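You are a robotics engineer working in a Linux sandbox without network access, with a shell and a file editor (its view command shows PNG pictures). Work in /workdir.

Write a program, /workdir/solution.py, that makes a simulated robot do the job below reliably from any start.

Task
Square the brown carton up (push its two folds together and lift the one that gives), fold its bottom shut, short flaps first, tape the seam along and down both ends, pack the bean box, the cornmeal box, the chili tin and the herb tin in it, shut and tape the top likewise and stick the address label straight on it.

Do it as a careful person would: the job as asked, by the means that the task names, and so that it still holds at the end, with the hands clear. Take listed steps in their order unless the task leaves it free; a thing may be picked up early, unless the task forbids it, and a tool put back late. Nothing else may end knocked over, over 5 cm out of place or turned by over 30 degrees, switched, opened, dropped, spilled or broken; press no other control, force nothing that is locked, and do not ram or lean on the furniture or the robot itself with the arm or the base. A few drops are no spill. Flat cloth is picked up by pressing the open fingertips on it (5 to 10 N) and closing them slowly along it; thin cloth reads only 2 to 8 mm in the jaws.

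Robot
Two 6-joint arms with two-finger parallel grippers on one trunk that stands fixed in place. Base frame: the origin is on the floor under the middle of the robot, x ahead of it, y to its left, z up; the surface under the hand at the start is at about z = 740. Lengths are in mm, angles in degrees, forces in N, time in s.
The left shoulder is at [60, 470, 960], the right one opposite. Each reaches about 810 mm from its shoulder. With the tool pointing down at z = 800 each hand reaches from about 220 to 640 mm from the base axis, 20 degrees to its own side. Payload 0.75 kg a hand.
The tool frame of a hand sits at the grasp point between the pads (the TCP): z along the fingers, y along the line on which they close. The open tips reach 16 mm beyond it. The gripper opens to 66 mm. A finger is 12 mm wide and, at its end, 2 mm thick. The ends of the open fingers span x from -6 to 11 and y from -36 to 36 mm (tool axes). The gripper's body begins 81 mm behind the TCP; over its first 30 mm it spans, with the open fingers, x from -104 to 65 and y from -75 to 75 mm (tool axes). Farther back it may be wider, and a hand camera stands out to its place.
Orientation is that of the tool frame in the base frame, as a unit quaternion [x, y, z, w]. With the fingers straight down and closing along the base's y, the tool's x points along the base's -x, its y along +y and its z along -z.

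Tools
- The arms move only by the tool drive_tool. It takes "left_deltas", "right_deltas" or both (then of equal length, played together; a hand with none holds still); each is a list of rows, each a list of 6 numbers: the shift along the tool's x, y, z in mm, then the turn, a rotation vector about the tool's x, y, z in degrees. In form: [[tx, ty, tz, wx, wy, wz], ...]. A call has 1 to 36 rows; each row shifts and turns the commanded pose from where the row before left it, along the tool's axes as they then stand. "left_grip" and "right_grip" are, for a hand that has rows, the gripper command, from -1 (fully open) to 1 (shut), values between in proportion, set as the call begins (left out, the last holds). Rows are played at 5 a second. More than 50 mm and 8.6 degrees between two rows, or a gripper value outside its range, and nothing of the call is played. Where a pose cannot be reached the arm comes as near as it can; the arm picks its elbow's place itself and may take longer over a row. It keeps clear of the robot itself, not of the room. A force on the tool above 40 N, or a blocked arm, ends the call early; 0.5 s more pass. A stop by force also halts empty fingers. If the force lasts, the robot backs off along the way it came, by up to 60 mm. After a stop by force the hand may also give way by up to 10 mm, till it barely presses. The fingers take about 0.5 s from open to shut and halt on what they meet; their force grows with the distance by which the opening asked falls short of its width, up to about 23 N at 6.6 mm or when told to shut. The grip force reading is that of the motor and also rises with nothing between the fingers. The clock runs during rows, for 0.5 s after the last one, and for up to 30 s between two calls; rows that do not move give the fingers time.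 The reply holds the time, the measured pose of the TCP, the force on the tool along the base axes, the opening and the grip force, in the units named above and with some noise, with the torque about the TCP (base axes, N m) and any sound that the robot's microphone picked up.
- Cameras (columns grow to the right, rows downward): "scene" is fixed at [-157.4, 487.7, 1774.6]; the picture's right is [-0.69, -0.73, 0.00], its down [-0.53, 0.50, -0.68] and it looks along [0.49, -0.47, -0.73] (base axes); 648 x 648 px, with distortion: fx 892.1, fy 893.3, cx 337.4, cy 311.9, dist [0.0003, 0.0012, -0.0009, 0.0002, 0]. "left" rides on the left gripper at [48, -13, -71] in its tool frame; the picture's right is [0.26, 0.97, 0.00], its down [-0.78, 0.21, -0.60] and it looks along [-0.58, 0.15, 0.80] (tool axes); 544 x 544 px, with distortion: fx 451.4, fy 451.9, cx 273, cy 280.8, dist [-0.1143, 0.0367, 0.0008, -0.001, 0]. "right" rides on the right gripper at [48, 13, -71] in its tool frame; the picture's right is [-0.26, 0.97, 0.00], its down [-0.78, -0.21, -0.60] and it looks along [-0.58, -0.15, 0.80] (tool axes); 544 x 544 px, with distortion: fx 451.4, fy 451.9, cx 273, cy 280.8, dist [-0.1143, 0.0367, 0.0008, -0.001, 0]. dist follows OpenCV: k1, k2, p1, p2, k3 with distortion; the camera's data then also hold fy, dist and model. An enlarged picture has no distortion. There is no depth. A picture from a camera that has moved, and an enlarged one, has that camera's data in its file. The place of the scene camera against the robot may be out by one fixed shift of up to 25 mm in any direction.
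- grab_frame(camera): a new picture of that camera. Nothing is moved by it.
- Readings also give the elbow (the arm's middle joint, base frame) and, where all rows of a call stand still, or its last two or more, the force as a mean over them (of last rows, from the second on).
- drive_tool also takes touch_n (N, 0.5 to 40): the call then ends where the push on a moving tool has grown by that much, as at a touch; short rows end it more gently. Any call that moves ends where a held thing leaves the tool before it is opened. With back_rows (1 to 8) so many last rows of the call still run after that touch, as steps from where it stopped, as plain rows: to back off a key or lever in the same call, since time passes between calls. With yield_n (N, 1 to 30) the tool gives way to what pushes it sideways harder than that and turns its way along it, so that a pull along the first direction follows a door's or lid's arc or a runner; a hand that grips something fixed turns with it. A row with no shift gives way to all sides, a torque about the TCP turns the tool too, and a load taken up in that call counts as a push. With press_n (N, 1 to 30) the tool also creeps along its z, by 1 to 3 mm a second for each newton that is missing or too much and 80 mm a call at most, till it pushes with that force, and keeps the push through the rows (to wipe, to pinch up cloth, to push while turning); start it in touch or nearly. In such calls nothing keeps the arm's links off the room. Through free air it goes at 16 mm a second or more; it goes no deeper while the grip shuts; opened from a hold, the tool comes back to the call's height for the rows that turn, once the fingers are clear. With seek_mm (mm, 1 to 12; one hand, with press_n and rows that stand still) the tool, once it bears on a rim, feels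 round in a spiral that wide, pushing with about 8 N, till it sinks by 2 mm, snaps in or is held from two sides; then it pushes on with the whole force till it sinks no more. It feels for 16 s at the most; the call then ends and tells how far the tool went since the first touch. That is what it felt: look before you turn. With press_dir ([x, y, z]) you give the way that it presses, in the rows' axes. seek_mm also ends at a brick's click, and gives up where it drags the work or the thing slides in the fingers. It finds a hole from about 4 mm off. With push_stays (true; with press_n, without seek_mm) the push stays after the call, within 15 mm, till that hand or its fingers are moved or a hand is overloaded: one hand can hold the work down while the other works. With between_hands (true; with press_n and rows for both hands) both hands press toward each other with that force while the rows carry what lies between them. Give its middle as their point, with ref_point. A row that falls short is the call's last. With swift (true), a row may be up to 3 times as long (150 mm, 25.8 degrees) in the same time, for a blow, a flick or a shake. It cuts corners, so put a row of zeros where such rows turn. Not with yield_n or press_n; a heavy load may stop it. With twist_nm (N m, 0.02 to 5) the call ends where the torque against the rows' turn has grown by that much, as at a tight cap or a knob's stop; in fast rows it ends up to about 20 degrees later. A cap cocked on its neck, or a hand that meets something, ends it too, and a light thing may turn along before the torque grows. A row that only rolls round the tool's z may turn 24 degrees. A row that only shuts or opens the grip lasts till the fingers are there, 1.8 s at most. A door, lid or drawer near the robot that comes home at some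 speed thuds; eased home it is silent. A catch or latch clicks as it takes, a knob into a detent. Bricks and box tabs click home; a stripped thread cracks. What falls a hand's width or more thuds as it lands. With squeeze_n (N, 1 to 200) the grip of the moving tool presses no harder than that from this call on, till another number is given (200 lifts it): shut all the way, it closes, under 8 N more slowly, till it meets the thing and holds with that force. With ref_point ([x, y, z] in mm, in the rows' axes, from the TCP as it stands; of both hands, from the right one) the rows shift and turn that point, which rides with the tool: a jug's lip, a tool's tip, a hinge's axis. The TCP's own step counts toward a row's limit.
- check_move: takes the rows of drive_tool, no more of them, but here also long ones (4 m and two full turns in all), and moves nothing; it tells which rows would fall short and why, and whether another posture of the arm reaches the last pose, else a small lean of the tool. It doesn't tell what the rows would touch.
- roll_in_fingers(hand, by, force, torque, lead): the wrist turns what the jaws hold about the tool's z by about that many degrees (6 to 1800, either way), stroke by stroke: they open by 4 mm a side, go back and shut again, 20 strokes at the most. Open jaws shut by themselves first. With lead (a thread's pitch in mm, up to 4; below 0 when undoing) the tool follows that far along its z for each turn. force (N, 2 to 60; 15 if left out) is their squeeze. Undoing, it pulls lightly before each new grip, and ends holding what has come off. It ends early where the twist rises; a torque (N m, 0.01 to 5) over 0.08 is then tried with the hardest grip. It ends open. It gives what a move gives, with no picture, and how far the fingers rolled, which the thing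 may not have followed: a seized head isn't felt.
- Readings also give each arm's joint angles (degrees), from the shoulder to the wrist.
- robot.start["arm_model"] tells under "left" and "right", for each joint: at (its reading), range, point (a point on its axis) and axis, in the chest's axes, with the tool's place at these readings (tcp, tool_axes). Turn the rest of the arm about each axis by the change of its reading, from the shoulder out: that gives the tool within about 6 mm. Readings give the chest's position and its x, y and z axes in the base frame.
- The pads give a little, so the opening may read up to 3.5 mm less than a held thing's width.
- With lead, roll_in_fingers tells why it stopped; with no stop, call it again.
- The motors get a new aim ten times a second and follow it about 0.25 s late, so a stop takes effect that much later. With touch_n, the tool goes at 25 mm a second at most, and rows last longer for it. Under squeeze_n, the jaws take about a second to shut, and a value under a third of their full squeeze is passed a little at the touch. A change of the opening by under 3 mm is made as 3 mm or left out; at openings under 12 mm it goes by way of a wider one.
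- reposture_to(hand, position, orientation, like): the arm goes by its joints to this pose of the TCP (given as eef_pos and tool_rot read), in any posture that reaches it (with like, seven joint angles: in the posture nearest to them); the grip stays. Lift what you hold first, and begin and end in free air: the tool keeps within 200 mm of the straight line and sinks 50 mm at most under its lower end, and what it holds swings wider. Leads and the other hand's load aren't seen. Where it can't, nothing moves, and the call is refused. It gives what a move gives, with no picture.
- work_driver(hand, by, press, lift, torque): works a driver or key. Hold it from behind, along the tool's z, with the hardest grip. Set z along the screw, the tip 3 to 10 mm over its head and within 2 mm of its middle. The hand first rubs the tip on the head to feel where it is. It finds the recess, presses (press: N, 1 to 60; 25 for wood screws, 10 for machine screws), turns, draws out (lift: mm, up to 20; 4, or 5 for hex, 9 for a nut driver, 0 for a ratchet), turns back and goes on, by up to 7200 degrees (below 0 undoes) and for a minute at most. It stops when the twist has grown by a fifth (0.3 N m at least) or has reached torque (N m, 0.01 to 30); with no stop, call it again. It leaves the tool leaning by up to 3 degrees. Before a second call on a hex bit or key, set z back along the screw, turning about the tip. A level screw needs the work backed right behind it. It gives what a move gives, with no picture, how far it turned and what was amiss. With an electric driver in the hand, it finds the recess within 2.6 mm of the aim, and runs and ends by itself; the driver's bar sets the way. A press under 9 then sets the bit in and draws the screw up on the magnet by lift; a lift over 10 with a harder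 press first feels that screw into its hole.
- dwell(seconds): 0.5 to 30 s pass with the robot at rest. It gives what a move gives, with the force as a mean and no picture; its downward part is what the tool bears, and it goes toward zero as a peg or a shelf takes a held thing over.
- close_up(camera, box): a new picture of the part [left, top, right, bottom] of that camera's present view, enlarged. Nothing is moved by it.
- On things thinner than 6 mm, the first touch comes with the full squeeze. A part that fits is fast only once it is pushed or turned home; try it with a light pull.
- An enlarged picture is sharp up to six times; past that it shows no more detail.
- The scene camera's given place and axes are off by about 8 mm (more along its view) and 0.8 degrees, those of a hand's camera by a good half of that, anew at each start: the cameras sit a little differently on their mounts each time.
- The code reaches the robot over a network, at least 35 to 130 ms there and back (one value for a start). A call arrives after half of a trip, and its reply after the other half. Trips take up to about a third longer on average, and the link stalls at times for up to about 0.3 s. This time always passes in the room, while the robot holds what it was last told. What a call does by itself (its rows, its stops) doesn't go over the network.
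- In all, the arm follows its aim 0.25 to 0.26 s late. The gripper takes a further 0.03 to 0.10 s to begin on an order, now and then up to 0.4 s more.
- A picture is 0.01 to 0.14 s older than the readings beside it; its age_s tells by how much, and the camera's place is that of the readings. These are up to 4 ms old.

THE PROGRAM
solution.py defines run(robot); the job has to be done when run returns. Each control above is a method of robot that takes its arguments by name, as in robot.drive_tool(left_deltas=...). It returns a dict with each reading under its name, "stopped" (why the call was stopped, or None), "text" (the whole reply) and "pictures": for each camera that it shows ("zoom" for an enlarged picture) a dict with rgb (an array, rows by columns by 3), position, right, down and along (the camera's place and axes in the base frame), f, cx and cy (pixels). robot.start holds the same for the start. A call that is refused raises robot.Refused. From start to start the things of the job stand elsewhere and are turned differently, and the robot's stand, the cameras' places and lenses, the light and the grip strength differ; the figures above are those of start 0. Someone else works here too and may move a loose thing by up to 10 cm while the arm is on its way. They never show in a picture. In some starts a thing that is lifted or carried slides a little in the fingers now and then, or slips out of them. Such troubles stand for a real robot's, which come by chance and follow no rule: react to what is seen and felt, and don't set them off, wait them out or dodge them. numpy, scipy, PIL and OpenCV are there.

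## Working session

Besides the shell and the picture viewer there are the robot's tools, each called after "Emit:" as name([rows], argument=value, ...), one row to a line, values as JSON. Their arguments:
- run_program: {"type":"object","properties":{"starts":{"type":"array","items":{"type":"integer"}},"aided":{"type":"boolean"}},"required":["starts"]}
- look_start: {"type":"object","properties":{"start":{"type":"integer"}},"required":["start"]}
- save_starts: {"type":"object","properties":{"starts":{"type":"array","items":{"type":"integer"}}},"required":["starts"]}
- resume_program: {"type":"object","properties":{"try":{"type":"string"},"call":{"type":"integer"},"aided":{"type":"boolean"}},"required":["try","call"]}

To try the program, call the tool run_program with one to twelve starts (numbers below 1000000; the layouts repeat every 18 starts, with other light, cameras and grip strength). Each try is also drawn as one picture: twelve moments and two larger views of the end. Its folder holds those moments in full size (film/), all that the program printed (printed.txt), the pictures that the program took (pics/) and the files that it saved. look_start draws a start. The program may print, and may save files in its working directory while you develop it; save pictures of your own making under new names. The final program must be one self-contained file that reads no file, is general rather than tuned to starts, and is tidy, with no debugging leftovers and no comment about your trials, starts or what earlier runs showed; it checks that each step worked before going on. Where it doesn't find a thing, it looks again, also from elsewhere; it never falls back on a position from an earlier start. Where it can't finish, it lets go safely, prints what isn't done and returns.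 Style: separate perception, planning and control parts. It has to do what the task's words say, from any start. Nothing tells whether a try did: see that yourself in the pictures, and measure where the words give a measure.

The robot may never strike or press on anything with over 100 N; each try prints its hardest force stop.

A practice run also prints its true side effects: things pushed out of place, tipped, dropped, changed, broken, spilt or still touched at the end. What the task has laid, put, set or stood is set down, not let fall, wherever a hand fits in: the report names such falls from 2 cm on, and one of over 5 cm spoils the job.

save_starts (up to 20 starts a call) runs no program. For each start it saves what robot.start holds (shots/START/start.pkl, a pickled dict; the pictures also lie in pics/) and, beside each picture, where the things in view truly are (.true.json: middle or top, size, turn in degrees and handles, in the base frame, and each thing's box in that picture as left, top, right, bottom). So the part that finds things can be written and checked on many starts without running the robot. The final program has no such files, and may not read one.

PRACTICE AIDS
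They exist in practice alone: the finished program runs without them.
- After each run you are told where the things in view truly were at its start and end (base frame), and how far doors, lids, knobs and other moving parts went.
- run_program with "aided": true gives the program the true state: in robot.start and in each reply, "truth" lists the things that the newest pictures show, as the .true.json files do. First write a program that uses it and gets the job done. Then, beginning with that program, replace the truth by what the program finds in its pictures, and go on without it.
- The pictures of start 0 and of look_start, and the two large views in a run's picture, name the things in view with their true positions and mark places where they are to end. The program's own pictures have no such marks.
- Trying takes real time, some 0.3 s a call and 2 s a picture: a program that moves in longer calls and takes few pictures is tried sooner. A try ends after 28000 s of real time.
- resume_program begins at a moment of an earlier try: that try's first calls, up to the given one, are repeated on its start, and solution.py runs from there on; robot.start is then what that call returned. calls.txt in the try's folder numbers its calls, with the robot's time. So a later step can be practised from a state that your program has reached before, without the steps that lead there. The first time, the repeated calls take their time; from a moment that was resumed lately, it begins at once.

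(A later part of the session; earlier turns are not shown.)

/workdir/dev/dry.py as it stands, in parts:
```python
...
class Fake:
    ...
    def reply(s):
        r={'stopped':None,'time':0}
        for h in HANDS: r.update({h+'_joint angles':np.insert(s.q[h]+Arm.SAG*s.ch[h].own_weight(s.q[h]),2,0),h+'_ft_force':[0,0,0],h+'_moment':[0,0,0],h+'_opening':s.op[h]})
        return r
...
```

```bash
cd /workdir && cat parts/40_views.py parts/50_routes.py parts/60_control.py
```

```text
# ======================================================================================================================
# Perception: pictures, and the calibration of arms and cameras from them
# ======================================================================================================================

class View:
    """A hand camera's picture, freed of distortion, with the posture that it was taken in."""

    def __init__(self, picture, hand, joints, opening):
        self.hand, self.joints, self.opening = hand, joints, opening
        self.focal = vec(picture["f"], picture.get("fy", picture["f"]))
        self.centre = vec(picture["cx"], picture["cy"])
        matrix = np.array([[self.focal[0], 0, self.centre[0]], [0, self.focal[1], self.centre[1]], [0, 0, 1]])
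        self.rgb = cv2.undistort(np.ascontiguousarray(picture["rgb"]), matrix, vec(*picture.get("dist", [0] * 5)))
        self.size = len(self.rgb)
        self.pose = Pose(picture["position"], axes(picture["along"], x=picture["right"]))
        self.on_tool = Chain(hand).pose(joints).inv() @ self.pose
        self.open = np.ones(self.rgb.shape[:2], np.uint8)
        for side in (-1, 1):
            finger = [(x, side * (opening / 2 + y), z) for xs, ys, z in
                      (((-8, 13), (-2, 5), 19), ((-29, 29), (-2, 24), -42), ((-22, 22), (-2, 26), -60))
                      for x in xs for y in ys]
            self.fill(self.open, self.pose @ (self.on_tool.inv() @ finger), 0)

    def camera(self, chain, offsets, mount):
        return chain.pose(self.joints + offsets) @ self.on_tool @ mount

    def project(self, points):
        local = (np.asarray(points) - self.pose.p) @ self.pose.R
        return local[..., :2] / np.maximum(local[..., 2:], 5) * self.focal + self.centre

    def rays(self, pixels):
        flat = (np.asarray(pixels, float) - self.centre) / self.focal
        return unit(np.concatenate([flat, np.ones_like(flat[..., :1])], -1) @ self.pose.R.T)

    def at_height(self, pixels, z):
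        rays = self.rays(pixels)
        return self.pose.p + rays * (z - self.pose.p[2]) / np.minimum(rays[..., 2:], -1e-3)

    def fill(self, image, points, value=1):
        """Paints the convex hull of points into an image of any scale."""
        scale = len(image) / self.size
        pixels = np.clip((self.project(points) + 0.5) * scale - 0.5, -3000, 3000)
        cv2.fillConvexPoly(image, cv2.convexHull(np.round(pixels * 8).astype(np.int32)), value, shift=3)

    def sample(self, image, pixels):
        """An image's values at pixels; 0 outside it."""
        return ndimage.map_coordinates(image, [pixels[..., 1], pixels[..., 0]], order=1, output=float)

    def sees(self, points):
        return self.sample(self.open, self.project(points)) > 0.99


def feature_tracks(views):
    """Marks seen in three views or more: arrays of view number, mark number and place on the unit image plane."""
    sift, places, looks = cv2.SIFT_create(1200, contrastThreshold=0.02, enable_precise_upscale=True), [], []
    for view in views:
        keys, found = sift.detectAndCompute(cv2.cvtColor(view.rgb, cv2.COLOR_RGB2GRAY), view.open)
        found = np.ones((0, 128), np.float32) if found is None else found
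        places.append((np.reshape([key.pt for key in keys], (-1, 2)) - view.centre) / view.focal)
        looks.append(np.sqrt(found / found.sum(1, keepdims=True)))
    pairs = []
    for a, b in itertools.combinations([n for n in range(len(views)) if len(places[n]) > 20], 2):
        likeness = looks[a] @ looks[b].T
        i, j = np.arange(len(likeness)), likeness.argmax(1)
        best, mutual = likeness[i, j], likeness.argmax(0)[j] == i
        likeness[i, j] = 0
        rays = [unit(np.c_[places[n][k], np.ones(len(k))] @ views[n].pose.R.T) for n, k in ((a, i), (b, j))]
        plane = unit(np.cross(views[b].pose.p - views[a].pose.p, rays[0]))
        keep = mutual & (1 - best < 0.65 * (1 - likeness.max(1))) & (np.abs(np.sum(plane * rays[1], 1)) < 0.2)
        i, j = i[keep], j[keep]
        if len(i) >= 12:
            inliers = cv2.findEssentialMat(places[a][i], places[b][j], np.eye(3), cv2.USAC_MAGSAC, 0.999, 0.003)[1]
            if inliers is not None and inliers.sum() >= 12:
                pairs.append((a, b, i[inliers[:, 0] > 0], j[inliers[:, 0] > 0]))
    track_of = {}
    for a, b, first, second in sorted(pairs, key=lambda pair: -len(pair[2])):
        for i, j in zip(first, second):
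            one, two = track_of.setdefault((a, i), {a: i}), track_of.setdefault((b, j), {b: j})
            if not one.keys() & two.keys():
                one.update(two)
                track_of.update({member: one for member in two.items()})
    tracks = {id(track): track for track in track_of.values() if len(track) >= 3}.values()
    rows = np.reshape([(n, mark, *places[n][k]) for mark, track in enumerate(tracks) for n, k in track.items()], (-1, 4))
    return rows[:, 0].astype(int), rows[:, 1].astype(int), rows[:, 2:]


def summed(groups, values, count):
    total = np.zeros((count,) + values.shape[1:])
    np.add.at(total, groups, values)
    return total


def meeting_points(origins, rays, groups):
    """For each group of rays the point nearest to them all."""
    across = np.eye(3) - rays[:, :, None] * rays[:, None]
    count = groups.max() + 1
    return np.linalg.solve(summed(groups, across, count) + 1e-9 * np.eye(3),
                           summed(groups, across @ origins[..., None], count))[..., 0]


def calibrate(views):
    """Bundle adjustment for each arm's six joint offsets and the six errors of its camera's mount.

    Gives these by hand, the marks that were placed well, and how many of them each view shows.
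    """
    seen_in, marks, places = feature_tracks(views)
    if len(marks) < 300:
        raise Trouble("too few marks are in view to calibrate the arms")
    shared, count, total = 12 * len(HANDS), len(views), marks.max() + 1
    spread = np.r_[np.tile([1, 1, 1, 2, 2, 2, 5, 5, 6, 0.5, 0.5, 0.5], len(HANDS)), np.tile([0.5] * 3 + [0.08] * 3, count)]
    state, points = np.zeros(len(spread)), None
    owned = [np.r_[12 * HANDS.index(view.hand) + np.arange(12), shared + 6 * n + np.arange(6)]
             for n, view in enumerate(views)]

    def camera(view, x):
        return view.camera(Chain(view.hand), x[:6], nudge(x[6:12])) @ nudge(x[12:])

    for stage, scale in enumerate(np.repeat([30, 15, 8, 4, 2, 1], 3)):
        poses = [camera(view, state[own]) for view, own in zip(views, owned)]
        if stage % 3 == 0:
            effect = np.zeros((count, 6, len(state)))
            for n, (view, own, pose) in enumerate(zip(views, owned, poses)):
                for k, change in zip(own, np.eye(18) * 0.01):
                    moved = camera(view, state[own] + change)
                    effect[n, :, k] = np.r_[moved.p - pose.p, np.radians(rotvec(moved.R @ pose.R.T))] / 0.01
            effect = effect.reshape(6 * count, -1)
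        turns, origins = np.array([pose.R for pose in poses])[seen_in], np.array([pose.p for pose in poses])[seen_in]
        if stage in (0, 3, 6):
            points = meeting_points(origins, unit(np.einsum("nij,nj->ni", turns, np.c_[places, np.ones(len(places))])), marks)
        reach = points[marks] - origins
        local = np.einsum("nji,nj->ni", turns, reach)
        depth = np.maximum(local[:, 2:], 50)
        miss = (local[:, :2] / depth - places) * views[0].focal
        root = (1 + (norm(miss) / scale) ** 2)[:, None, None] ** -0.5
        lens = np.concatenate([np.tile(np.eye(2), (len(depth), 1, 1)), -(local[:, :2] / depth)[..., None]], 2)
        by_point = root * (lens * (views[0].focal / depth)[..., None]) @ turns.transpose(0, 2, 1)
        by_camera = np.concatenate([-by_point, np.cross(by_point, reach[:, None])], 2)
        rows = np.arange(len(marks) + 1)
        cameras = sparse.bsr_matrix((by_camera, seen_in, rows), shape=(2 * len(marks), 6 * count))
        structure = sparse.bsr_matrix((by_point, marks, rows), shape=(2 * len(marks), 3 * total))
        blocks = np.linalg.inv(summed(marks, by_point.transpose(0, 2, 1) @ by_point, total) + 1e-4 * np.eye(3))
        inverse = sparse.bsr_matrix((blocks, np.arange(total), np.arange(total + 1)))
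        cross, weighted = cameras.T @ structure, (root[..., 0] * miss).ravel()
        reduced = (cameras.T @ cameras - cross @ inverse @ cross.T).toarray()
        slope = cameras.T @ weighted - cross @ (inverse @ (structure.T @ weighted))
        step = -np.linalg.solve(effect.T @ reduced @ effect + np.diag(spread ** -2), effect.T @ slope + state / spread ** 2)
        points = points - (inverse @ (structure.T @ weighted + cross.T @ (effect @ step))).reshape(-1, 3)
        state += step
    good = norm(miss) < 1.5
    found = {hand: (state[12 * n:12 * n + 6], nudge(state[12 * n + 6:12 * n + 12])) for n, hand in enumerate(HANDS)}
    return found, points[np.bincount(marks[good], minlength=total) >= 3], np.bincount(seen_in[good], minlength=count)
# ======================================================================================================================
# Planning: room for the arms
# ======================================================================================================================

class Space:
    """The free room of one arm among blocks and beside the other arm."""

    MARGIN = 22.0

    def __init__(self, arm, blocks, other=None, opening=None):
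        self.arm, self.blocks = arm, blocks
        self.tool = arm.tool_balls(opening)
        self.other = None if other is None else other.chain.balls(other.q, other.tool_balls())

    def clearances(self, postures):
        centres, radii = self.arm.chain.balls(postures, self.tool)
        room = np.min([block.distance(centres) for block in self.blocks], 0)
        if self.other is not None:
            others, sizes = self.other[0][0], self.other[1]
            squares = np.sum(centres ** 2, -1)[..., None] + np.sum(others ** 2, -1) - 2 * centres @ others.T
            room = np.minimum(room, (np.sqrt(np.maximum(squares, 0)) - sizes - 8).min(-1))
        return (room - radii).min(-1)

    def rate(self, poses, enough=MARGIN):
        """How well a run of tool poses can be done: the least of clearance and joint slack, capped at enough."""
        postures = [self.arm.chain.solve(pose) for pose in poses]
        least = min(map(slack, postures))
        if least < 0 or np.abs(np.diff(postures, axis=0)).max(initial=0) > 100:
            return -1000.0
        reach = min(200 - q[2] for q in postures), min(q[2] - 22 for q in postures)
        return min(enough, 3 * least, 3 * min(reach), self.clearances(postures).min())

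    def route(self, goal):
        """Postures to go through, by the joints, from the arm's aim to a goal posture."""
        start, chain = self.arm.q, self.arm.chain
        ends = self.clearances([start, goal])
        nodes = [start, goal]
        for q, rise, back in itertools.product((start, goal), (0, 40, 110, 200), (0, 60)):
            nodes.append(chain.solve(chain.pose(q).ahead(-back).moved(Z * rise)) if rise or back else None)
        chance = np.random.default_rng(0)
        for _ in range(4):
            for share in chance.random(25):
                nodes.append(start + share * (goal - start) + chance.normal(size=6) * (22, 18, 18, 30, 22, 35) - 18 * np.eye(6)[1])
            nodes = nodes[:2] + [q for q in nodes[2:] if slack(q) > 2 and q[4] > 0]
            way = self.search(np.array(nodes), ends)
            if way is not None:
                return way
        raise Trouble(f"no free way for the {self.arm.hand} arm")

    def search(self, nodes, ends):
        """The shortest chain of free legs from the first node to the second, testing legs only as they are needed."""
        weights = vec(8, 8, 7, 3, 3.5, 1.5)
        lengths = norm((nodes[:, None] - nodes) * weights)

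        def free(postures):
            away = norm((postures[:, None] - nodes[:2]) * weights)
            return self.clearances(postures) >= np.minimum(self.MARGIN, (ends - 2 + 0.08 * away).min(1))

        usable = free(nodes)
        costs, passed = (lengths + 60) * np.outer(usable, usable), set()
        for _ in range(150):
            total, before = dijkstra(costs, indices=1, return_predecessors=True)
            if not np.isfinite(total[0]):
                return None
            way = [0]
            while way[-1] != 1:
                way.append(before[way[-1]])
            for a, b in zip(way, way[1:]):
                if (a, b) not in passed and not free(np.linspace(nodes[a], nodes[b], int(lengths[a, b] / 16) + 2)).all():
                    costs[a, b] = costs[b, a] = 0
                    break
                passed.add((a, b))
            else:
                return list(nodes[way[1:]])
        return None
# ======================================================================================================================
# Control
# ======================================================================================================================

Push = namedtuple("Push", "pose force point")
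Load = namedtuple("Load", "balls weight centre")


class Stopped(Trouble):
    """The robot ended a move early."""


class Arm:
    """One arm: its calibration, where it is meant to be, and the command that gets its soft joints there."""

    GIVE = vec(0.77, 0.29, 0.29, 0.85, 0.45, 1.0)
    SAG = vec(0, 0.135, 0.16, 0.85, 0.55, 1.0)
    FRICTION = vec(0.2, 0.43, 0.44, 0.22, 0.1, 0.3)

    def __init__(self, hand):
        self.hand = hand
        self.nominal, self.chain = Chain(hand), Chain(hand)
        self.offsets, self.mount = np.zeros(6), Pose()
        self.q = self.command = self.load = None
        self.opening = FULL_OPENING
        self.strain, self.lead, self.trim = np.zeros((3, 6))
        self.adrift = True

    @property
    def aim(self):
        return self.chain.pose(self.q)

    def tool_balls(self, opening=None):
        balls = gripper_balls(self.hand, self.opening if opening is None else opening)
        return balls if self.load is None else np.r_[balls, self.load.balls]

    def waypoint(self, goal, before):
        """Joint angles and the strain beyond them for a Pose, a Push or a posture."""
        if isinstance(goal, np.ndarray):
            return np.r_[goal, np.zeros(6)]
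        q = self.chain.solve(goal.pose if isinstance(goal, Push) else goal, np.sign(before[4]))
        if slack(q) < -3:
            raise Trouble(f"a pose is out of the {self.hand} arm's reach")
        strain = self.GIVE * self.chain.torques(q, goal.force, goal.point) if isinstance(goal, Push) else np.zeros(6)
        return np.r_[q, strain]

    def between(self, first, last, straight, count):
        """Waypoints after the first up to the last, along a straight line of the tool or of the joints."""
        shares = np.arange(1, count + 1) / count
        points = first + shares[:, None] * (last - first)
        if straight:
            start, end = self.chain.pose(first[:6]), self.chain.pose(last[:6])
            points[:, :6] = [self.waypoint(start.blend(end, share), first)[:6] for share in shares]
        return points

    def setting(self, q):
        """The joint command that holds a true posture against the weight of the arm and of its load."""
        sag = self.SAG * self.chain.own_weight(q)
        if self.load is not None:
            sag += self.GIVE * self.chain.torques(q, -self.load.weight * Z, self.chain.pose(q) @ self.load.centre)
        return q - self.offsets - sag + self.trim

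    def order(self, point):
        """Takes a waypoint on as the aim; gives the pose to command, with a lead against the joints' friction."""
        self.lead = np.clip(self.lead + 4 * (point[:6] - self.q), -self.FRICTION, self.FRICTION)
        self.q, self.strain = point[:6], point[6:]
        return self.nominal.pose(self.setting(self.q) + self.strain + self.lead)

    def row_to(self, command):
        step = self.command.inv() @ command
        self.command = command
        return np.r_[step.p, rotvec(step.R)].tolist()


class Hands:
    """Moves both arms in calibrated coordinates and keeps the newest readings."""

    ROWS, ROW_SHIFT, ROW_TURN = 36, 48.0, 8.3

    def __init__(self, robot):
        self.robot, self.reply = robot, robot.start
        self.arms = {hand: Arm(hand) for hand in HANDS}
        self.sounds = ""
        for hand in HANDS:
            self.adopt(hand)

    def joints_read(self, hand):
        return np.delete(vec(*self.reply[hand + "_joint angles"]), 2)

    def joints(self, hand):
        return self.joints_read(hand) + self.arms[hand].offsets

    def pose(self, hand):
        return self.arms[hand].chain.pose(self.joints(hand))

    def force(self, hand):
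        return vec(*self.reply[hand + "_ft_force"])

    def opening(self, hand):
        return self.reply[hand + "_opening"]

    def call(self, tool, **arguments):
        try:
            self.reply = getattr(self.robot, tool)(**arguments)
        except self.robot.Refused as refusal:
            raise Trouble(f"{tool} was refused: {refusal}") from refusal
        self.sounds += str(self.reply.get("heard") or "") + " "
        return self.reply

    def adopt(self, hand):
        """Goes on from where the arm is read to be, when its command is not known."""
        arm = self.arms[hand]
        arm.q, arm.command, arm.adrift = self.joints(hand), arm.nominal.pose(self.joints_read(hand)), True
        arm.strain, arm.lead, arm.trim = np.zeros((3, 6))

    def anchor(self, hand, q=None):
        """Goes by the joints to a posture in free air, which also makes the command known again."""
        arm = self.arms[hand]
        q = arm.q if q is None else q
        setting = arm.setting(q)
        command = arm.nominal.pose(setting)
        self.call("reposture_to", hand=hand, position=command.p.tolist(), like=np.insert(setting, 2, 0).tolist(),
                  orientation=Rotation.from_matrix(command.R).as_quat().tolist())
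        arm.q, arm.command, arm.adrift = q, command, False
        arm.strain, arm.lead = np.zeros((2, 6))

    def move(self, goals, step=30.0, turn=6.0, hold=0, opening=None, **options):
        """Takes each named hand through its goals, both in step: straight to a Pose or Push, by joints to a posture.

        A row goes no farther than step and turn; hold adds still rows; opening gives hands a new opening at the start.
        """
        goals = {hand: way if isinstance(way, list) else [way] for hand, way in goals.items()}
        tracks = {hand: [np.r_[self.arms[hand].q, self.arms[hand].strain]] for hand in goals}
        for leg in range(max(map(len, goals.values()))):
            legs, count = {}, 1
            for hand, way in goals.items():
                arm, goal, first = self.arms[hand], way[min(leg, len(way) - 1)], tracks[hand][-1]
                legs[hand] = first, arm.waypoint(goal, first), not isinstance(goal, np.ndarray)
                probe = np.r_[[first], arm.between(*legs[hand], 4)]
                poses = [arm.chain.pose(point[:6] + point[6:]) for point in probe]
                shift, angle = 4 * np.max([a.gap(b) for a, b in zip(poses, poses[1:])], 0)
                swing = 4 * np.abs(np.diff(probe[:, :6], axis=0)).max()
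                count = max(count, int(np.ceil(max(shift / step, angle / turn, swing / 12) - 0.01)))
            for hand in goals:
                tracks[hand] += list(self.arms[hand].between(*legs[hand], count))
        for hand, track in tracks.items():
            if np.abs(np.diff(np.array(track)[:, :6], axis=0)).max() > 60:
                raise Trouble(f"the {hand} wrist would have to turn over on the way")
        self.play({hand: track[1:] + track[-1:] * hold for hand, track in tracks.items()}, opening or {}, options)

    def play(self, tracks, opening, options):
        rows = {hand: [] for hand in tracks}
        for points in zip(*tracks.values()):
            orders = {hand: self.arms[hand].order(point) for hand, point in zip(tracks, points)}
            sizes = [vec(*self.arms[hand].command.gap(order)) / (self.ROW_SHIFT, self.ROW_TURN)
                     for hand, order in orders.items()]
            for parts in range(int(np.max(sizes)) + 1, 0, -1):
                for hand, order in orders.items():
                    rows[hand].append(self.arms[hand].row_to(self.arms[hand].command.blend(order, 1 / parts)))
        for hand, width in opening.items():
            self.arms[hand].opening = width
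            options[hand + "_grip"] = 1 - 2 * width / FULL_OPENING
        for start in range(0, len(next(iter(rows.values()))), self.ROWS):
            reply = self.call("drive_tool", **{hand + "_deltas": rows[hand][start:start + self.ROWS] for hand in rows},
                              **options)
            why = reply["stopped"] or next((key for key in reply if "out of reach" in key), None)
            if why:
                for hand in tracks:
                    self.adopt(hand)
                raise Stopped(why)

    def grip(self, hand, width, **options):
        """Opens or shuts a hand where it is; gives the opening reached."""
        arm = self.arms[hand]
        self.play({hand: [np.r_[arm.q, arm.strain]] * 4}, {hand: width}, options)
        return self.opening(hand)

    def settle(self, *hands):
        """Takes out what the joints fall short by in free air."""
        for _ in range(2):
            errors = {hand: self.joints(hand) - self.arms[hand].q for hand in hands}
            if all(self.pose(hand).gap(self.arms[hand].aim)[0] < 1.2 for hand in hands):
                return
            for hand, error in errors.items():
                arm, off = self.arms[hand], np.abs(error) > 0.08
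                arm.trim = np.clip(arm.trim - 0.8 * error * off, -1, 1)
                arm.lead = np.where(off, -np.sign(error) * arm.FRICTION, arm.lead)
            self.move({hand: self.arms[hand].q for hand in hands}, hold=1)
```

```bash
cd /workdir && cat dev/h.py && cat dev/exp.py && cat solution.py && cat build last py
```

```text
"""dev harness: logging proxy, checkpoints, scene peeks"""
import pickle, os, sys, time, traceback
from sol import *
import sol, dv
np.set_printoptions(precision=1,suppress=True,linewidth=220)
log=dv.log
CAL11={'left':([-.44,-.64,.27,1.09,-.04,-.37],[3.6,.3,-9.4,-.29,.27,.17]),'right':([.62,-.01,-.62,-1.81,.6,-1.71],[-.4,.06,-1.04,-.41,-.11,-.24])}
class Proxy:
    dry=False
    def __init__(s,robot,calls=0):
        s.r=robot; s.calls=calls; s.start=robot.start; s.Refused=robot.Refused; s.truth={}; s.hands=None; s.quiet=False; s.n=0; s.scene=None; s.tag=''; s.fresh={}; s.note(robot.start)
        with open('replies.pkl','ab') as fh: pickle.dump((calls,{a:b for a,b in robot.start.items() if a not in('pictures','text')}),fh)
    def note(s,r):
        if r.get('pictures'): s.fresh={t['name']:t for t in r.get('truth') or []}; s.truth.update(s.fresh)
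    def __getattr__(s,name):
        if name.startswith('__'): raise AttributeError(name)
        def f(**k):
            r=getattr(s.r,name)(**k); s.calls+=1; s.note(r); H=s.hands
            with open('replies.pkl','ab') as fh: pickle.dump((s.calls,{a:b for a,b in r.items() if a not in('pictures','text')}),fh)
            if name in('drive_tool',) and H and not s.quiet:
                H.reply=r
                for h in HANDS:
                    if h+'_deltas' in k:
                        m=H.pose(h); a=H.arms[h].aim
                        log(f"#{s.calls} {h[0]}",m.p.round().astype(int),'e',m.p-a.p,'F',H.force(h).round().astype(int),'op',r[h+'_opening'],'q',H.joints(h).astype(int),r.get('heard') or '')
            if r.get('stopped'): log('  STOP',s.calls,r['stopped'][:160])
            for x in r:
                if 'out of reach' in x: log('  OOR',s.calls,str(r[x])[:160])
            for c,p in (r.get('pictures') or {}).items():
                s.n+=1; nm=f'v{s.n:03d}_{s.tag or k.get("camera")}'; s.tag=''
                cv2.imwrite(nm+'.jpg',p['rgb'][:,:,::-1],[1,92])
                if k.get('camera')!='scene' and H:
                    pickle.dump(dict(pic=p,truth=r.get('truth'),r={a:b for a,b in r.items() if a not in('pictures','truth')},cam=k.get('camera'),cal={h:(a.offsets,a.mount,a.chain.shoulder) for h,a in H.arms.items()}),open(nm+'.pkl','wb'))
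            return r
        return f
    def peek(s,c,rad=250,tag='s'):
        v=s.scene; u=v.project(c); w=min(324,rad*v.K[0,0]/np.linalg.norm(c-v.pose.p)); u=np.clip(u,w,648-w); s.tag=tag
        s.close_up(camera='scene',box=[int(b) for b in(u[0]-w,u[1]-w,u[0]+w,u[1]+w)])
    def carton(s):
        t=s.truth.get('brown carton',{})
        log('   carton',t.get('centre'),t.get('yaw'),t.get('tilt'),'in',s.truth.get('brown carton inside',{}).get('top'),' '.join(f"{''.join(w[0] for w in k[13:].replace('back','k').split()[:2])}={v['now']:.0f}" for k,v in sorted(s.truth.items()) if 'now' in v))
    def show(s,*names):
        for k,t in s.fresh.items():
            if any(n in k for n in names): log('   ',k,t.get('centre'),t.get('yaw'),t.get('tilt'),t.get('foot_top_z'))
def rig(robot,resume=None):
    """bench for start 11 with its known calibration"""
    P=Proxy(robot,resume[1] if resume else 0); P.scene=dv.View(pickle.load(open('/workdir/shots/11/start.pkl','rb'))['pictures']['scene'])
    H=Hands(P); P.hands=H
    for h,a in H.arms.items():
        a.offsets=vec(*CAL11[h][0]); a.mount=nudge(vec(*CAL11[h][1])); a.chain.shoulder=a.chain.shoulder-Z*3; H.adopt(h); a.opening=H.opening(h)
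    return P,H
O=Pose()
ROOM=[Box(O,(200,-900,600),(900,900,740)),Box(O,(-400,-700,0),(190,700,830)),Box(Pose((590,-220,740),rot(Y,25)),(0,-240,0),(100,240,330))]
def travel(H,h,T,blocks,**k):
    a=H.arms[h]; q=a.chain.solve(T) if isinstance(T,Pose) else T
    if slack(q)<0: raise Trouble(f'unreachable {h} {T.p} {q}')
    if a.adrift: H.anchor(h)
    H.move({h:Space(a,ROOM+blocks,H.arms[OTHER[h]]).route(q)},step=38,turn=7,**k)
from h import *
FROM=('067_start11',0)
UNKNOWN=[Box(O,(150,-1200,0),(1200,1200,835)),FIXTURES[1],Box(Pose((570,0,740),rot(Y,12)),(0,-900,0),(300,900,340))]
PARK=vec(-10,-20,120,0,60,0)
S={'left':[(-6, 32, 86, 66, 98, 57), (45, 45, 30, 27, 69, 43), (21, 38, 63, 47, 76, 130), (31, -26, 157, 131, 28, 24), (28, 40, 31, 4, 116, -94), (93, 36, 74, -66, 94, -107), (74, 50, 55, -91, 48, -119), (91, -2, 123, -70, 53, -147), (78, 62, 38, -75, 84, -18), (54, 24, 105, 165, 15, -103)],
'right':[(27, 47, 65, 67, 76, 55), (39, 46, 30, 28, 103, 19), (75, 54, 48, -52, 101, 59), (76, 7, 148, -91, 80, 23), (66, 58, 43, -76, 107, -62), (74, 15, 128, -100, 54, -158), (87, 48, 47, -57, 79, -160), (-30, 10, 127, 66, 63, -116), (-17, 19, 125, 79, 72, -83), (17, -25, 136, 86, 20, 47)]}
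OVER={'left':[(330,230),(480,130),(340,40),(480,-40)],'right':[(400,-130),(400,-330),(400,-520)]}
def run(robot):
    P=Proxy(robot); P.quiet=True; H=Hands(P); P.hands=H
    def go(h,q): H.move({h:Space(H.arms[h],UNKNOWN,H.arms[OTHER[h]]).route(q)},step=40,turn=7.5)
    for h in HANDS: H.anchor(h)
    go('right',PARK)
    for h in HANDS:
        a=H.arms[h]; sp=Space(a,UNKNOWN,H.arms[OTHER[h]]); Q=[]
        for x,y in OVER[h]:
            c=[Pose(vec(x,y,750)-lean(rot(Z,az)@X,t)*380,axes(lean(rot(Z,az)@X,t),y=rot(Z,r)@X)@rot(X,-12))@camera_mount(h).inv() for t in(0,12,24) for az in(-SIDE[h]*45,) for r in range(0,360,30)]
            T=next(T for T in c if sp.rate([T])>20); Q.append(a.chain.solve(T))
        log(h,np.array(Q).round())
        for q in Q+S[h]: go(h,vec(*q)); P.grab_frame(camera=h)
        go(h,PARK)
    log(H.reply['time'])
import sys, shutil, traceback
sys.path.insert(0,'/workdir/dev')
def run(robot):
    shutil.copy('/workdir/dev/exp.py','exp_used.txt'); shutil.copy('/workdir/dev/sol.py','sol_used.txt')
    import exp
    try: exp.run(robot)
    except Exception: exp.log(traceback.format_exc()[-900:])
#!/bin/bash
cd /workdir; first=1; for f in parts/*.py; do [ $first = 1 ] || printf '\n\n'; first=0; cat $f; done > dev/sol.py
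#!/bin/bash
# last [cols size [files]]: print log of newest run and montage
d=$(ls -dt /workdir/runs/* | head -1); [ -n "$R" ] && d=/workdir/runs/$R; echo $d; cd $d; cut -c1-${W:-200} log.txt | tail -${N:-60}; tail -5 printed.txt | cut -c1-300
if [ -n "$1" ]; then c=$1; s=$2; shift; shift; /workdir/py -c "import cv2,numpy;cv2.imwrite('/workdir/pics/a.jpg',numpy.zeros((8,8),numpy.uint8))"; /workdir/py /workdir/dev/mont.py $c $s ${@:-v*.jpg} 2>/dev/null; fi
#!/bin/bash
PYTHONPATH=$PYTHONPATH:/workdir/dev exec python3 "$@"
```

```bash
cd /workdir && cat dev/steps.py && grep -n "^def \|^class " dev/dv.py
```

```text
from dv import *
def frame(g):
    """carton frame from truth: origin at the rim's middle, x along the seam (near +x)"""
    t=g.fresh
    for u,v,o in(('brown carton','brown carton back wall',90),('brown carton left wall','brown carton right wall',0)):
        if u in t and v in t:
            P=[np.array(t[u]['centre']),np.array(t[v]['centre'])]
            c=(P[0]+P[1])/2; y=wrap(t['brown carton']['yaw'] if 'brown carton' in t else np.degrees(np.arctan2(*(P[0]-P[1])[1::-1]))+o,180)
            return level(c[0],c[1],c[2]+50.5,y)
    f=t['brown carton']; y=wrap(f['yaw'],180); F=level(*f['centre'],y)
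    w=[np.array(t[k]['centre']) for k in t if k.endswith('wall')][0]; s=np.sign((F.inv()@w)[1])
    return F@Pose((0,s*76.5,50.5))
def short_at(C,end,a,dz=0,t0=46,side=1):
    d=-end*C.R[:,0]; hinge=C@vec(end*110.5,0,-3.5)
    e=Z*cosd(a)+d*sind(a); n=Z*sind(a)-d*cosd(a)
    f=-d if end>0 else rot(Z,np.interp(a,[50,90],[-15,0]))@-d
    if a<=62: return back(hinge+76*e+2*n+Z*dz,f,t0,25,side*end)
    return back(hinge+51*e+3*n+Z*dz,f,np.interp(a,[62,90,120],[t0,30,5]),0,side*end)
def long_at(C,sd,a,dz=0,x=0,side=1):
    d=-sd*C.R[:,1]; hinge=C@vec(x,sd*76.5,0)
    e=Z*cosd(a)+d*sind(a); n=Z*sind(a)-d*cosd(a)
    return back(hinge+76*e+2*n+Z*dz,d,np.interp(a,[0,40,80],[85,65,55]),np.interp(a,[0,50,80],[25,25,15]),side)
def straddle(C,x,dz,az=-30,t=45,y=0):
    f=C.R@rot(Z,az)@X; R=axes(lean(f,t),x=-f); return Pose(C@vec(x,y,2+dz)-R@vec(8,0,16),R)
def gun_truth(g):
    t=g.truth['red tape gun']; log('   gun',t['centre'],t['yaw'],t['tilt'],t.get('handles'))
def roller_true(g):
    t=g.truth['red tape gun']; c=np.array(t['centre']); d=np.array(t['handles'][0])-c
    u=rot(Z,wrap(t["yaw"],180))@-X; th=np.degrees(np.arctan2(d[2],d@u))+11
    K=level(*g.truth['brown carton inside']['top'][:2],916.5,wrap(g.truth['brown carton inside']['yaw'],180))
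    p=c-u*(141.5*cosd(th)-50.5*sind(th))-Z*(141.5*sind(th)+50.5*cosd(th))
    log('   TRUE roller',K.inv()@p,'theta',round(th),'yaw',round(wrap(np.degrees(np.arctan2(u[1],u[0]))-K.yaw,180)),'tilt',t['tilt'],'carton',K.p[:2])
def loaded(h,T,loads,q):
    q=near(h,T,q); W=np.zeros(6)
    for F,at in loads: W+=np.r_[F,np.cross((at-T.p)/1000,F)]
    return fk(h,q+SOFT*(jac(h,q).T@W))[0]
def side(K,s,gap,tilt,z=-85):
    'open tips on the long wall s (+1 left), tips in a line along x'
    n=K.R[:,1]*s; R=axes(-n*cosd(tilt)-K.R[:,2]*sind(tilt),x=-K.R[:,2])
    return Pose(K@vec(0,s*(78.3+gap),z)-R@vec(2.5,0,16),R)
def side2(K,s,gap,tilt,roll,yaw=0,z=-60):
    'closed tips on the long wall s; tool leans down by tilt, roll 0 = camera down, +90 = camera toward carton +x'
    n=K.R[:,1]*s; u=K.R[:,2]; zz=rot(u,yaw*s)@(-n*cosd(tilt)-u*sind(tilt)); R=axes(zz,x=-u*cosd(roll)+rot(u,yaw*s)@K.R[:,0]*sind(roll))
    return Pose(K@vec(0,s*(78.3+gap),z)-R@vec(2.5,0,16),R)
def pull_at(hinge,d,a,dz=0,t0=46,side=1):
    'flap with hinge point, falling toward d, at angle a; hand on the d side'
    e=Z*cosd(a)+d*sind(a); n=Z*sind(a)-d*cosd(a)
    if a<=62: return back(hinge+76*e+2*n+Z*dz,-d,t0,25,side)
    return back(hinge+51*e+3*n+Z*dz,-d,np.interp(a,[62,90,120],[t0,30,12]),0,side)
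5:def log(*a):
12:def jac(h,q):
18:def pushing(h,T,F,at=None,q=None):
23:def trace(start,goals,step=30,ang=6):
29:def jpath(h,q0,q1,step=38,ang=7):
35:def near(h,T,q,m=0):
38:class Rig:
122:def camera_on(h):
125:def look_at(h,target,direction,dist,xhint):
128:def load(f):
130:def gunframe(g):
132:def gunpose(p,d,theta):
136:def tip(p,z,x): 
138:def lean(d,t): return unit(d)*np.sin(np.radians(t))-Z*np.cos(np.radians(t))
140:def tipof(T): return T@[0,0,16]
141:def hook(p,d,t,half=33):
147:def hooktip(T,d,half=33):
150:def settle(g,goals,n=2,gain=1.0,**k):
159:def corner(p,d,t):
162:def cornertip(T): return T@vec(8,0,16)
163:def flat(p,d,t):
166:def mid(T): return T@vec(2.5,0,16)
167:def back(p,f,t,u=0,side=1):
```

```bash
cd /workdir && cat dev/dry.py && sed -n 1,400p dev/dv.py | awk '/^def (hook|flat|back|side2|straddle|gunpose|loaded|pushing)/,/^$/' | head -80
```

```text
"""kinematic dry run of dev/exp.py: dry.py RUN (takes the joints from that run's last reply or call)"""
import sys,os,pickle,re
os.makedirs('/tmp/dry',exist_ok=True); os.chdir('/tmp/dry'); open('log.txt','w').close()
from h import *
import exp
class Fake:
    class Refused(Exception): pass
    def __init__(s,run,call):
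        f=f'/workdir/runs/{run}/replies.pkl'; s.ch={h:Chain(h) for h in HANDS}; s.op={h:66. for h in HANDS}; s.truth=[]
        if os.path.exists(f):
            R={}
            with open(f,'rb') as fh:
                while True:
                    try: n,r=pickle.load(fh); R[n]=r
                    except EOFError: break
            r=R[max(n for n in R if n<=call and 'left_joint angles' in R[n])]; s.q={h:np.delete(vec(*r[h+'_joint angles']),2) for h in HANDS}; s.op={h:r[h+'_opening'] for h in HANDS}
            s.truth=list({t['name']:t for n in R if n<=call for t in R[n].get('truth') or []}.values())
        else: s.q=pickle.loads(pickle.load(open(f'/workdir/runs/{run}/hist.pkl','rb'))[call])[3]
        s.cmd={h:s.ch[h].pose(s.q[h]) for h in HANDS}; s.start=s.reply()
    def reply(s):
        r={'stopped':None,'time':0}
        for h in HANDS: r.update({h+'_joint angles':np.insert(s.q[h]+Arm.SAG*s.ch[h].own_weight(s.q[h]),2,0),h+'_ft_force':[0,0,0],h+'_moment':[0,0,0],h+'_opening':s.op[h]})
        return r
    def drive_tool(s,**k):
        for h in HANDS:
            for row in k.get(h+'_deltas',[]):
                s.cmd[h]=s.cmd[h]@nudge(vec(*row)); q=s.ch[h].solve(s.cmd[h])
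                if q is None: log('DRY: command out of reach',h,s.cmd[h].p)
                else: s.q[h]=q
            if h+'_grip' in k: s.op[h]=33*(1-k[h+'_grip'])
        return s.reply()
    def reposture_to(s,hand,like,**k): s.q[hand]=np.delete(vec(*like),2); s.cmd[hand]=s.ch[hand].pose(s.q[hand]); return s.reply()
    def dwell(s,**k): return s.reply()
    def grab_frame(s,**k): return {'stopped':None}
    close_up=grab_frame
Proxy.dry=True
try: exp.run(Fake(*exp.FROM)); print('dry ok')
except Exception as e: print(''.join(traceback.format_exc().splitlines(True)[-9:]))
print(os.popen('tail -%s log.txt'%(sys.argv[1] if sys.argv[1:] else 4)).read())
def pushing(h,T,F,at=None,q=None):
    '''pose to command so that the tool, held at T, pushes with F (N) at point at'''
    q=near(h,T,vec(0,30,90,0,60,0) if q is None else q); F=np.array(F,float)
    at=tipof(T) if at is None else at
    return fk(h,q+SOFT*(jac(h,q).T@np.r_[F,np.cross((at-T.p)/1000,F)]))[0]
def trace(start,goals,step=30,ang=6):
    out=[]
    for g in goals:
        d,a=start.gap(g); n=max(1,int(np.ceil(max(d/step,a/ang))))
        out+=[start.blend(g,(i+1)/n) for i in range(n)]; start=g
    return out
def jpath(h,q0,q1,step=38,ang=7):
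    n=1
    while True:
        P=[fk(h,q0+(q1-q0)*i/n)[0] for i in range(n+1)]
        if all(a.gap(b)[0]<=step and a.gap(b)[1]<=ang for a,b in zip(P,P[1:])): return P[1:]
        n+=1
def near(h,T,q,m=0):
    S=[x for x in ik(h,T) if slack(x)>m]
    return min(S,key=lambda x:np.abs(x-q).sum()) if S else None
class Rig:
    def __init__(s,robot,resume=None):
        s.robot=robot; s.r=robot.start; s.n=0; s.calls=0; s.truth={}; s.hist={}; s.quiet=False; s.mem={}
        s.aim={h:s.pose(h) for h in HANDS}; s.cmd=dict(s.aim); s.lead={h:np.zeros(6) for h in HANDS}; s.qa={h:s.q(h) for h in HANDS}
        if resume:
            H=pickle.load(open(f'/workdir/runs/{resume[0]}/hist.pkl','rb'))
            s.calls=resume[1]; s.aim,s.cmd,s.lead,s.qa,s.mem=pickle.loads(H[s.calls]); s.hist={k:v for k,v in H.items() if k<=s.calls}
        s.note(robot.start)
    def note(s,r):
        for t in r.get('truth') or []: s.truth[t['name']]=t
        if r.get('pictures'): s.fresh={t['name']:t for t in r.get('truth') or []}
    def pose(s,h): return Pose(s.r[h+'_eef_pos'],Rotation.from_quat(s.r[h+'_tool_rot']).as_matrix())
    def q(s,h): return np.delete(np.array(s.r[h+'_joint angles'],float),2)
    def force(s,h): return np.array(s.r.get(h+'_mean force',s.r[h+'_ft_force']),float)
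    def done(s):
        s.calls+=1; s.hist[s.calls]=pickle.dumps((s.aim,s.cmd,s.lead,s.qa,s.mem)); pickle.dump(s.hist,open('hist.pkl','wb'))
    def play(s,paths,grip=None,**k):
        n=max(map(len,paths.values()))
        paths={h:p+[p[-1]]*(n-len(p)) for h,p in paths.items()}
        for h,p in paths.items():
            q=s.qa[h]
            for i,g in enumerate(p):
                q2=near(h,g,q)
                if q2 is None or np.abs(q2-q).max()>45:
                    log('UNREACHABLE',h,i,n,g.p,q,ik(h,g)); raise RuntimeError('unreachable')
                q=q2
        for i in range(0,n,36):
            a=dict(k)
            for h,p in paths.items():
                rows=[]
                for g in p[i:i+36]:
                    q=near(h,g,s.qa[h]); s.lead[h]=np.clip(s.lead[h]+2*(q-s.qa[h]),-FRICTION,FRICTION); s.qa[h]=q; s.aim[h]=g
                    c=fk(h,q+s.lead[h])[0]; d=s.cmd[h].inv()@c; rows.append([*map(float,d.p.round(4)),*map(float,rotvec(d.R).round(4))]); s.cmd[h]=c
                a[h+'_deltas']=rows
                if grip and h in grip: a[h+'_grip']=grip[h]
            s.r=r=s.robot.drive_tool(**a); s.note(r)
            if not s.quiet:
              for h in paths:
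                m=s.pose(h)
                log(f"#{s.calls+1} {h[0]}",m.p.round(),'e',m.p-s.aim[h].p,rotvec(m.R@s.aim[h].R.T).round(),'F',s.force(h).round(),'M',r[h+'_moment'],'op',r[h+'_opening'],'q',s.q(h).astype(int))
            with open('loads.pkl','ab') as f:
                for h in paths:
                    if not r['stopped']: pickle.dump((h,s.qa[h]+s.lead[h],s.q(h),s.force(h),r[h+'_moment'],s.cmd[h],s.pose(h)),f)
            extra={x:r[x] for x in r if x not in('text','time','truth','pictures','stops so far') and not x.startswith(('stopped in','left_','right_','chest','left joints','right joints')) and r[x] is not None}
            if extra: log('   ',str(extra)[:100])
            if r['stopped'] or any('out of reach' in x for x in r) or 'press_n' in k or 'yield_n' in k:
                for h in paths: s.sync(h)
            s.done()
            if r['stopped']: return False
        return True
    def sync(s,h):
        s.cmd[h]=s.aim[h]=s.pose(h); s.lead[h]=np.zeros(6); s.qa[h]=near(h,s.aim[h],s.q(h),-5)
    def go(s,left=None,right=None,step=30,ang=6,hold=0,**k):
        P={}
        for h,g in(('left',left),('right',right)):
            if g is not None:
                P[h]=trace(s.aim[h],g if isinstance(g,list) else [g],step,ang); P[h]+=[P[h][-1]]*hold
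        return s.play(P,**k)
    def swing(s,left=None,right=None,step=38,ang=7,**k):
        P={}
```

```bash
cd /workdir && sed -n 128,175p dev/dv.py
```

```text
def load(f):
    d=pickle.load(open(f,'rb')); v=View(d['pic']); v.truth={t['name']:t for t in d['truth'] or []}; v.r=d['r']; return v
def gunframe(g):
    t=g.truth['red tape gun']; return Pose(t['centre'],rot(Z,t['yaw'])@rot(Y,t['tilt']))@Pose((141.5,-50.5,0))
def gunpose(p,d,theta):
    """roller centre p, pull direction d (horizontal), handle raised by theta"""
    d=unit(d); gz=np.cross(Z,d); t=np.radians(theta)
    return Pose(p,axes(gz,x=-d*np.cos(t)-Z*np.sin(t)))
def tip(p,z,x): 
    R=axes(z,x=x); return Pose(np.array(p,float)-R[:,2]*16,R)
def lean(d,t): return unit(d)*np.sin(np.radians(t))-Z*np.cos(np.radians(t))
sind=lambda a:np.sin(np.radians(a)); cosd=lambda a:np.cos(np.radians(a))
def tipof(T): return T@[0,0,16]
def hook(p,d,t,half=33):
    """open hand, inner face of the outer finger faces d (horizontal), tip edge at p, tool leaning t toward d; camera side chosen by sgn"""
    d=unit(d); z=lean(d,t); y=unit(d*cosd(t)+Z*sind(t)); x=np.cross(y,z); s=1
    if x[0]>0: x,y,s=-x,-y,-1
    R=np.stack([x,y,z],1)
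    return Pose(np.array(p,float)-R@vec(2.5,-s*half,16),R)
def hooktip(T,d,half=33):
    s=1 if T.R[:,1]@d>0 else -1
    return T@vec(2.5,-s*half,16)
def settle(g,goals,n=2,gain=1.0,**k):
    """go and correct the read error"""
    off={h:np.zeros(3) for h in goals}
    g.go(**goals,**k)
    for i in range(n):
        for h in goals: off[h]+=gain*(goals[h].p-g.pose(h).p)
        g.go(**{h:goals[h].moved(off[h]) for h in goals},hold=1)
    return off

def corner(p,d,t):
    """closed hand, side edge toward d, camera side toward d; tip corner at p"""
    d=unit(d); R=axes(lean(d,t),x=d); return Pose(np.array(p,float)-R@vec(8,0,16),R)
def cornertip(T): return T@vec(8,0,16)
def flat(p,d,t):
    """closed hand, flat face toward d, camera away from the robot... tip middle at p"""
    return hook(p,d,t,0)
def mid(T): return T@vec(2.5,0,16)
def back(p,f,t,u=0,side=1):
    """closed hand pointing toward horizontal f with lean t; the point u up the lower finger's back lies at p. side: +1 camera to the right of f"""
    f=unit(f); z=lean(f,t); R=axes(z,x=side*np.cross(f,Z)); dn=-f*cosd(t)-Z*sind(t)
    return Pose(np.array(p,float)-R@vec(2.5,0,16-u)-dn*(.293*u+(2 if u else 0)),R)
```

```bash
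cd /workdir && python3 - <<'E'
import re
s=open('dev/h.py').read()
s=s.replace("""                    pickle.dump(dict(pic=p,truth=r.get('truth'),r={a:b for a,b in r.items() if a not in('pictures','truth')},cam=k.get('camera'),""","""                    pickle.dump(dict(pic=p,truth=r.get('truth'),r={a:b for a,b in H.reply.items() if a not in('pictures','truth','text')},cam=k.get('camera'),""")
open('dev/h.py','w').write(s)
E
./build && cat dev/lay.py | head -30; ./py dev/lay.py 2>/dev/null | head -24
```

```text
import json,glob,pickle
from dv import *
for s in range(18):
    T={}
    for f in glob.glob(f'shots/{s}/pics/*.true.json'):
        d=json.load(open(f)); d=d if isinstance(d,list) else d.get('things',d)
        for t in d: T[t['name']]=t
    st=pickle.load(open(f'shots/{s}/start.pkl','rb'))
    def p(n,y=True):
        t=T.get(n)
        if not t: return '   ?   '
        c=t.get('centre') or t.get('top'); return f"({c[0]:.0f},{c[1]:.0f}"+(f",{t.get('yaw',0):.0f})" if y else ')')
    c=T.get('brown carton',dict(centre=[0,0,0],yaw=0)); F=level(*c['centre'],c['yaw'])
    print(s,'car',p('brown carton'),'L',(F@[-110,0,0])[:2].round(),'R',(F@[260,0,0])[:2].round(),'bean',p('bean box'),'corn',p('cornmeal box'),'ch',p('chili tin',0),'he',p('herb tin',0),'gun',p('red tape gun'),'feed',p('label feeder'),'leaf',p('leaflet'),'cam',np.round(st['pictures']['scene']['position']))
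0 car (422,-158,-90) L [422. -48.] R [ 422. -418.] bean (332,28,0) corn (467,28,0) ch (307,113) he (442,145) gun    ?    feed (578,142,-90) leaf    ?    cam [-157.  488. 1775.]
1 car (365,-216,-77) L [ 340. -109.] R [ 423. -469.] bean (518,16,-5) corn (254,-4,1) ch (287,136) he (430,96) gun    ?    feed (561,145,-88) leaf    ?    cam [-159.  438. 1819.]
2 car (372,-157,-90) L [372. -47.] R [ 372. -417.] bean (282,28,0) corn (417,28,0) ch (256,201) he (346,165) gun    ?    feed (528,143,-90) leaf    ?    cam [ 268. -762. 1431.]
3 car (365,-110,-66) L [320. -10.] R [ 471. -348.] bean (329,82,-11) corn (521,149,30) ch (279,164) he (402,196) gun    ?    feed    ?    leaf    ?    cam [ 258. -630. 1567.]
4 car    ?    L [-110.    0.] R [260.   0.] bean (255,-3,-8) corn (392,-54,1) ch (574,-107) he (253,78) gun    ?    feed (583,98,-95) leaf    ?    cam [ 231. -862. 1424.]
5 car (422,-258,-90) L [ 422. -148.] R [ 422. -518.] bean (341,-88,34) corn (589,-109,-98) ch (325,66) he (412,49) gun    ?    feed (578,42,-90) leaf    ?    cam [  67.  252. 1531.]
6 car (348,-165,-91) L [350. -55.] R [ 343. -425.] bean (293,29,0) corn (432,4,0) ch (451,149) he (284,175) gun    ?    feed    ?    leaf    ?    cam [ 288. -669. 1507.]
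7 car (436,-179,-114) L [481. -79.] R [ 330. -417.] bean (323,-5,1) corn (574,22,-19) ch (454,194) he (465,45) gun    ?    feed    ?    leaf    ?    cam [  95. -780. 1405.]
8 car (358,-148,-72) L [324. -43.] R [ 438. -395.] bean (332,81,31) corn (551,53,-38) ch (286,200) he (469,187) gun    ?    feed (599,202,-89) leaf    ?    cam [ 248. -730. 1375.]
9 car (389,-235,-118) L [ 441. -138.] R [ 267. -465.] bean (282,-37,-14) corn (427,-15,56) ch (262,57) he (442,104) gun    ?    feed    ?    leaf    ?    cam [ 164. -789. 1462.]
10 car (372,-158,-90) L [372. -48.] R [ 372. -418.] bean (279,132,-108) corn (417,28,0) ch (519,-1) he (386,141) gun    ?    feed (528,142,-90) leaf    ?    cam [  -7.  240. 1593.]
11 car (372,-107,-90) L [372.   3.] R [ 372. -367.] bean (430,91,-176) corn (554,62,-156) ch (297,93) he (383,175) gun    ?    feed (528,193,-90) leaf    ?    cam [ -98.  409. 1378.]
12 car    ?    L [-110.    0.] R [260.   0.] bean (263,51,-32) corn (425,3,179) ch (257,-51) he (534,-2) gun    ?    feed (432,129,-74) leaf    ?    cam [   8. -769. 1406.]
13 car (372,-58,-90) L [372.  52.] R [ 372. -318.] bean (282,128,0) corn (417,128,0) ch (257,213) he (383,266) gun    ?    feed    ?    leaf    ?    cam [-545. -960. 1836.]
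14 car    ?    L [-110.    0.] R [260.   0.] bean (282,-72,0) corn (417,-72,0) ch (369,49) he (274,86) gun    ?    feed (528,42,-90) leaf (731,-322,-90) cam [  36. -833. 1396.]
15 car (342,-76,-80) L [323.  32.] R [ 387. -332.] bean (298,265,177) corn (434,122,-8) ch (402,212) he (252,125) gun    ?    feed    ?    leaf    ?    cam [-464. -733. 2124.]
16 car (422,-208,-90) L [422. -98.] R [ 422. -468.] bean (332,-22,0) corn (482,-36,-82) ch (333,154) he (457,143) gun    ?    feed (578,92,-90) leaf    ?    cam [ 275. -647. 1589.]
17 car (416,-167,-104) L [443. -60.] R [ 353. -419.] bean (264,9,3) corn (405,50,-48) ch (236,88) he (397,164) gun    ?    feed    ?    leaf    ?    cam [ 254. -646. 1583.]
```

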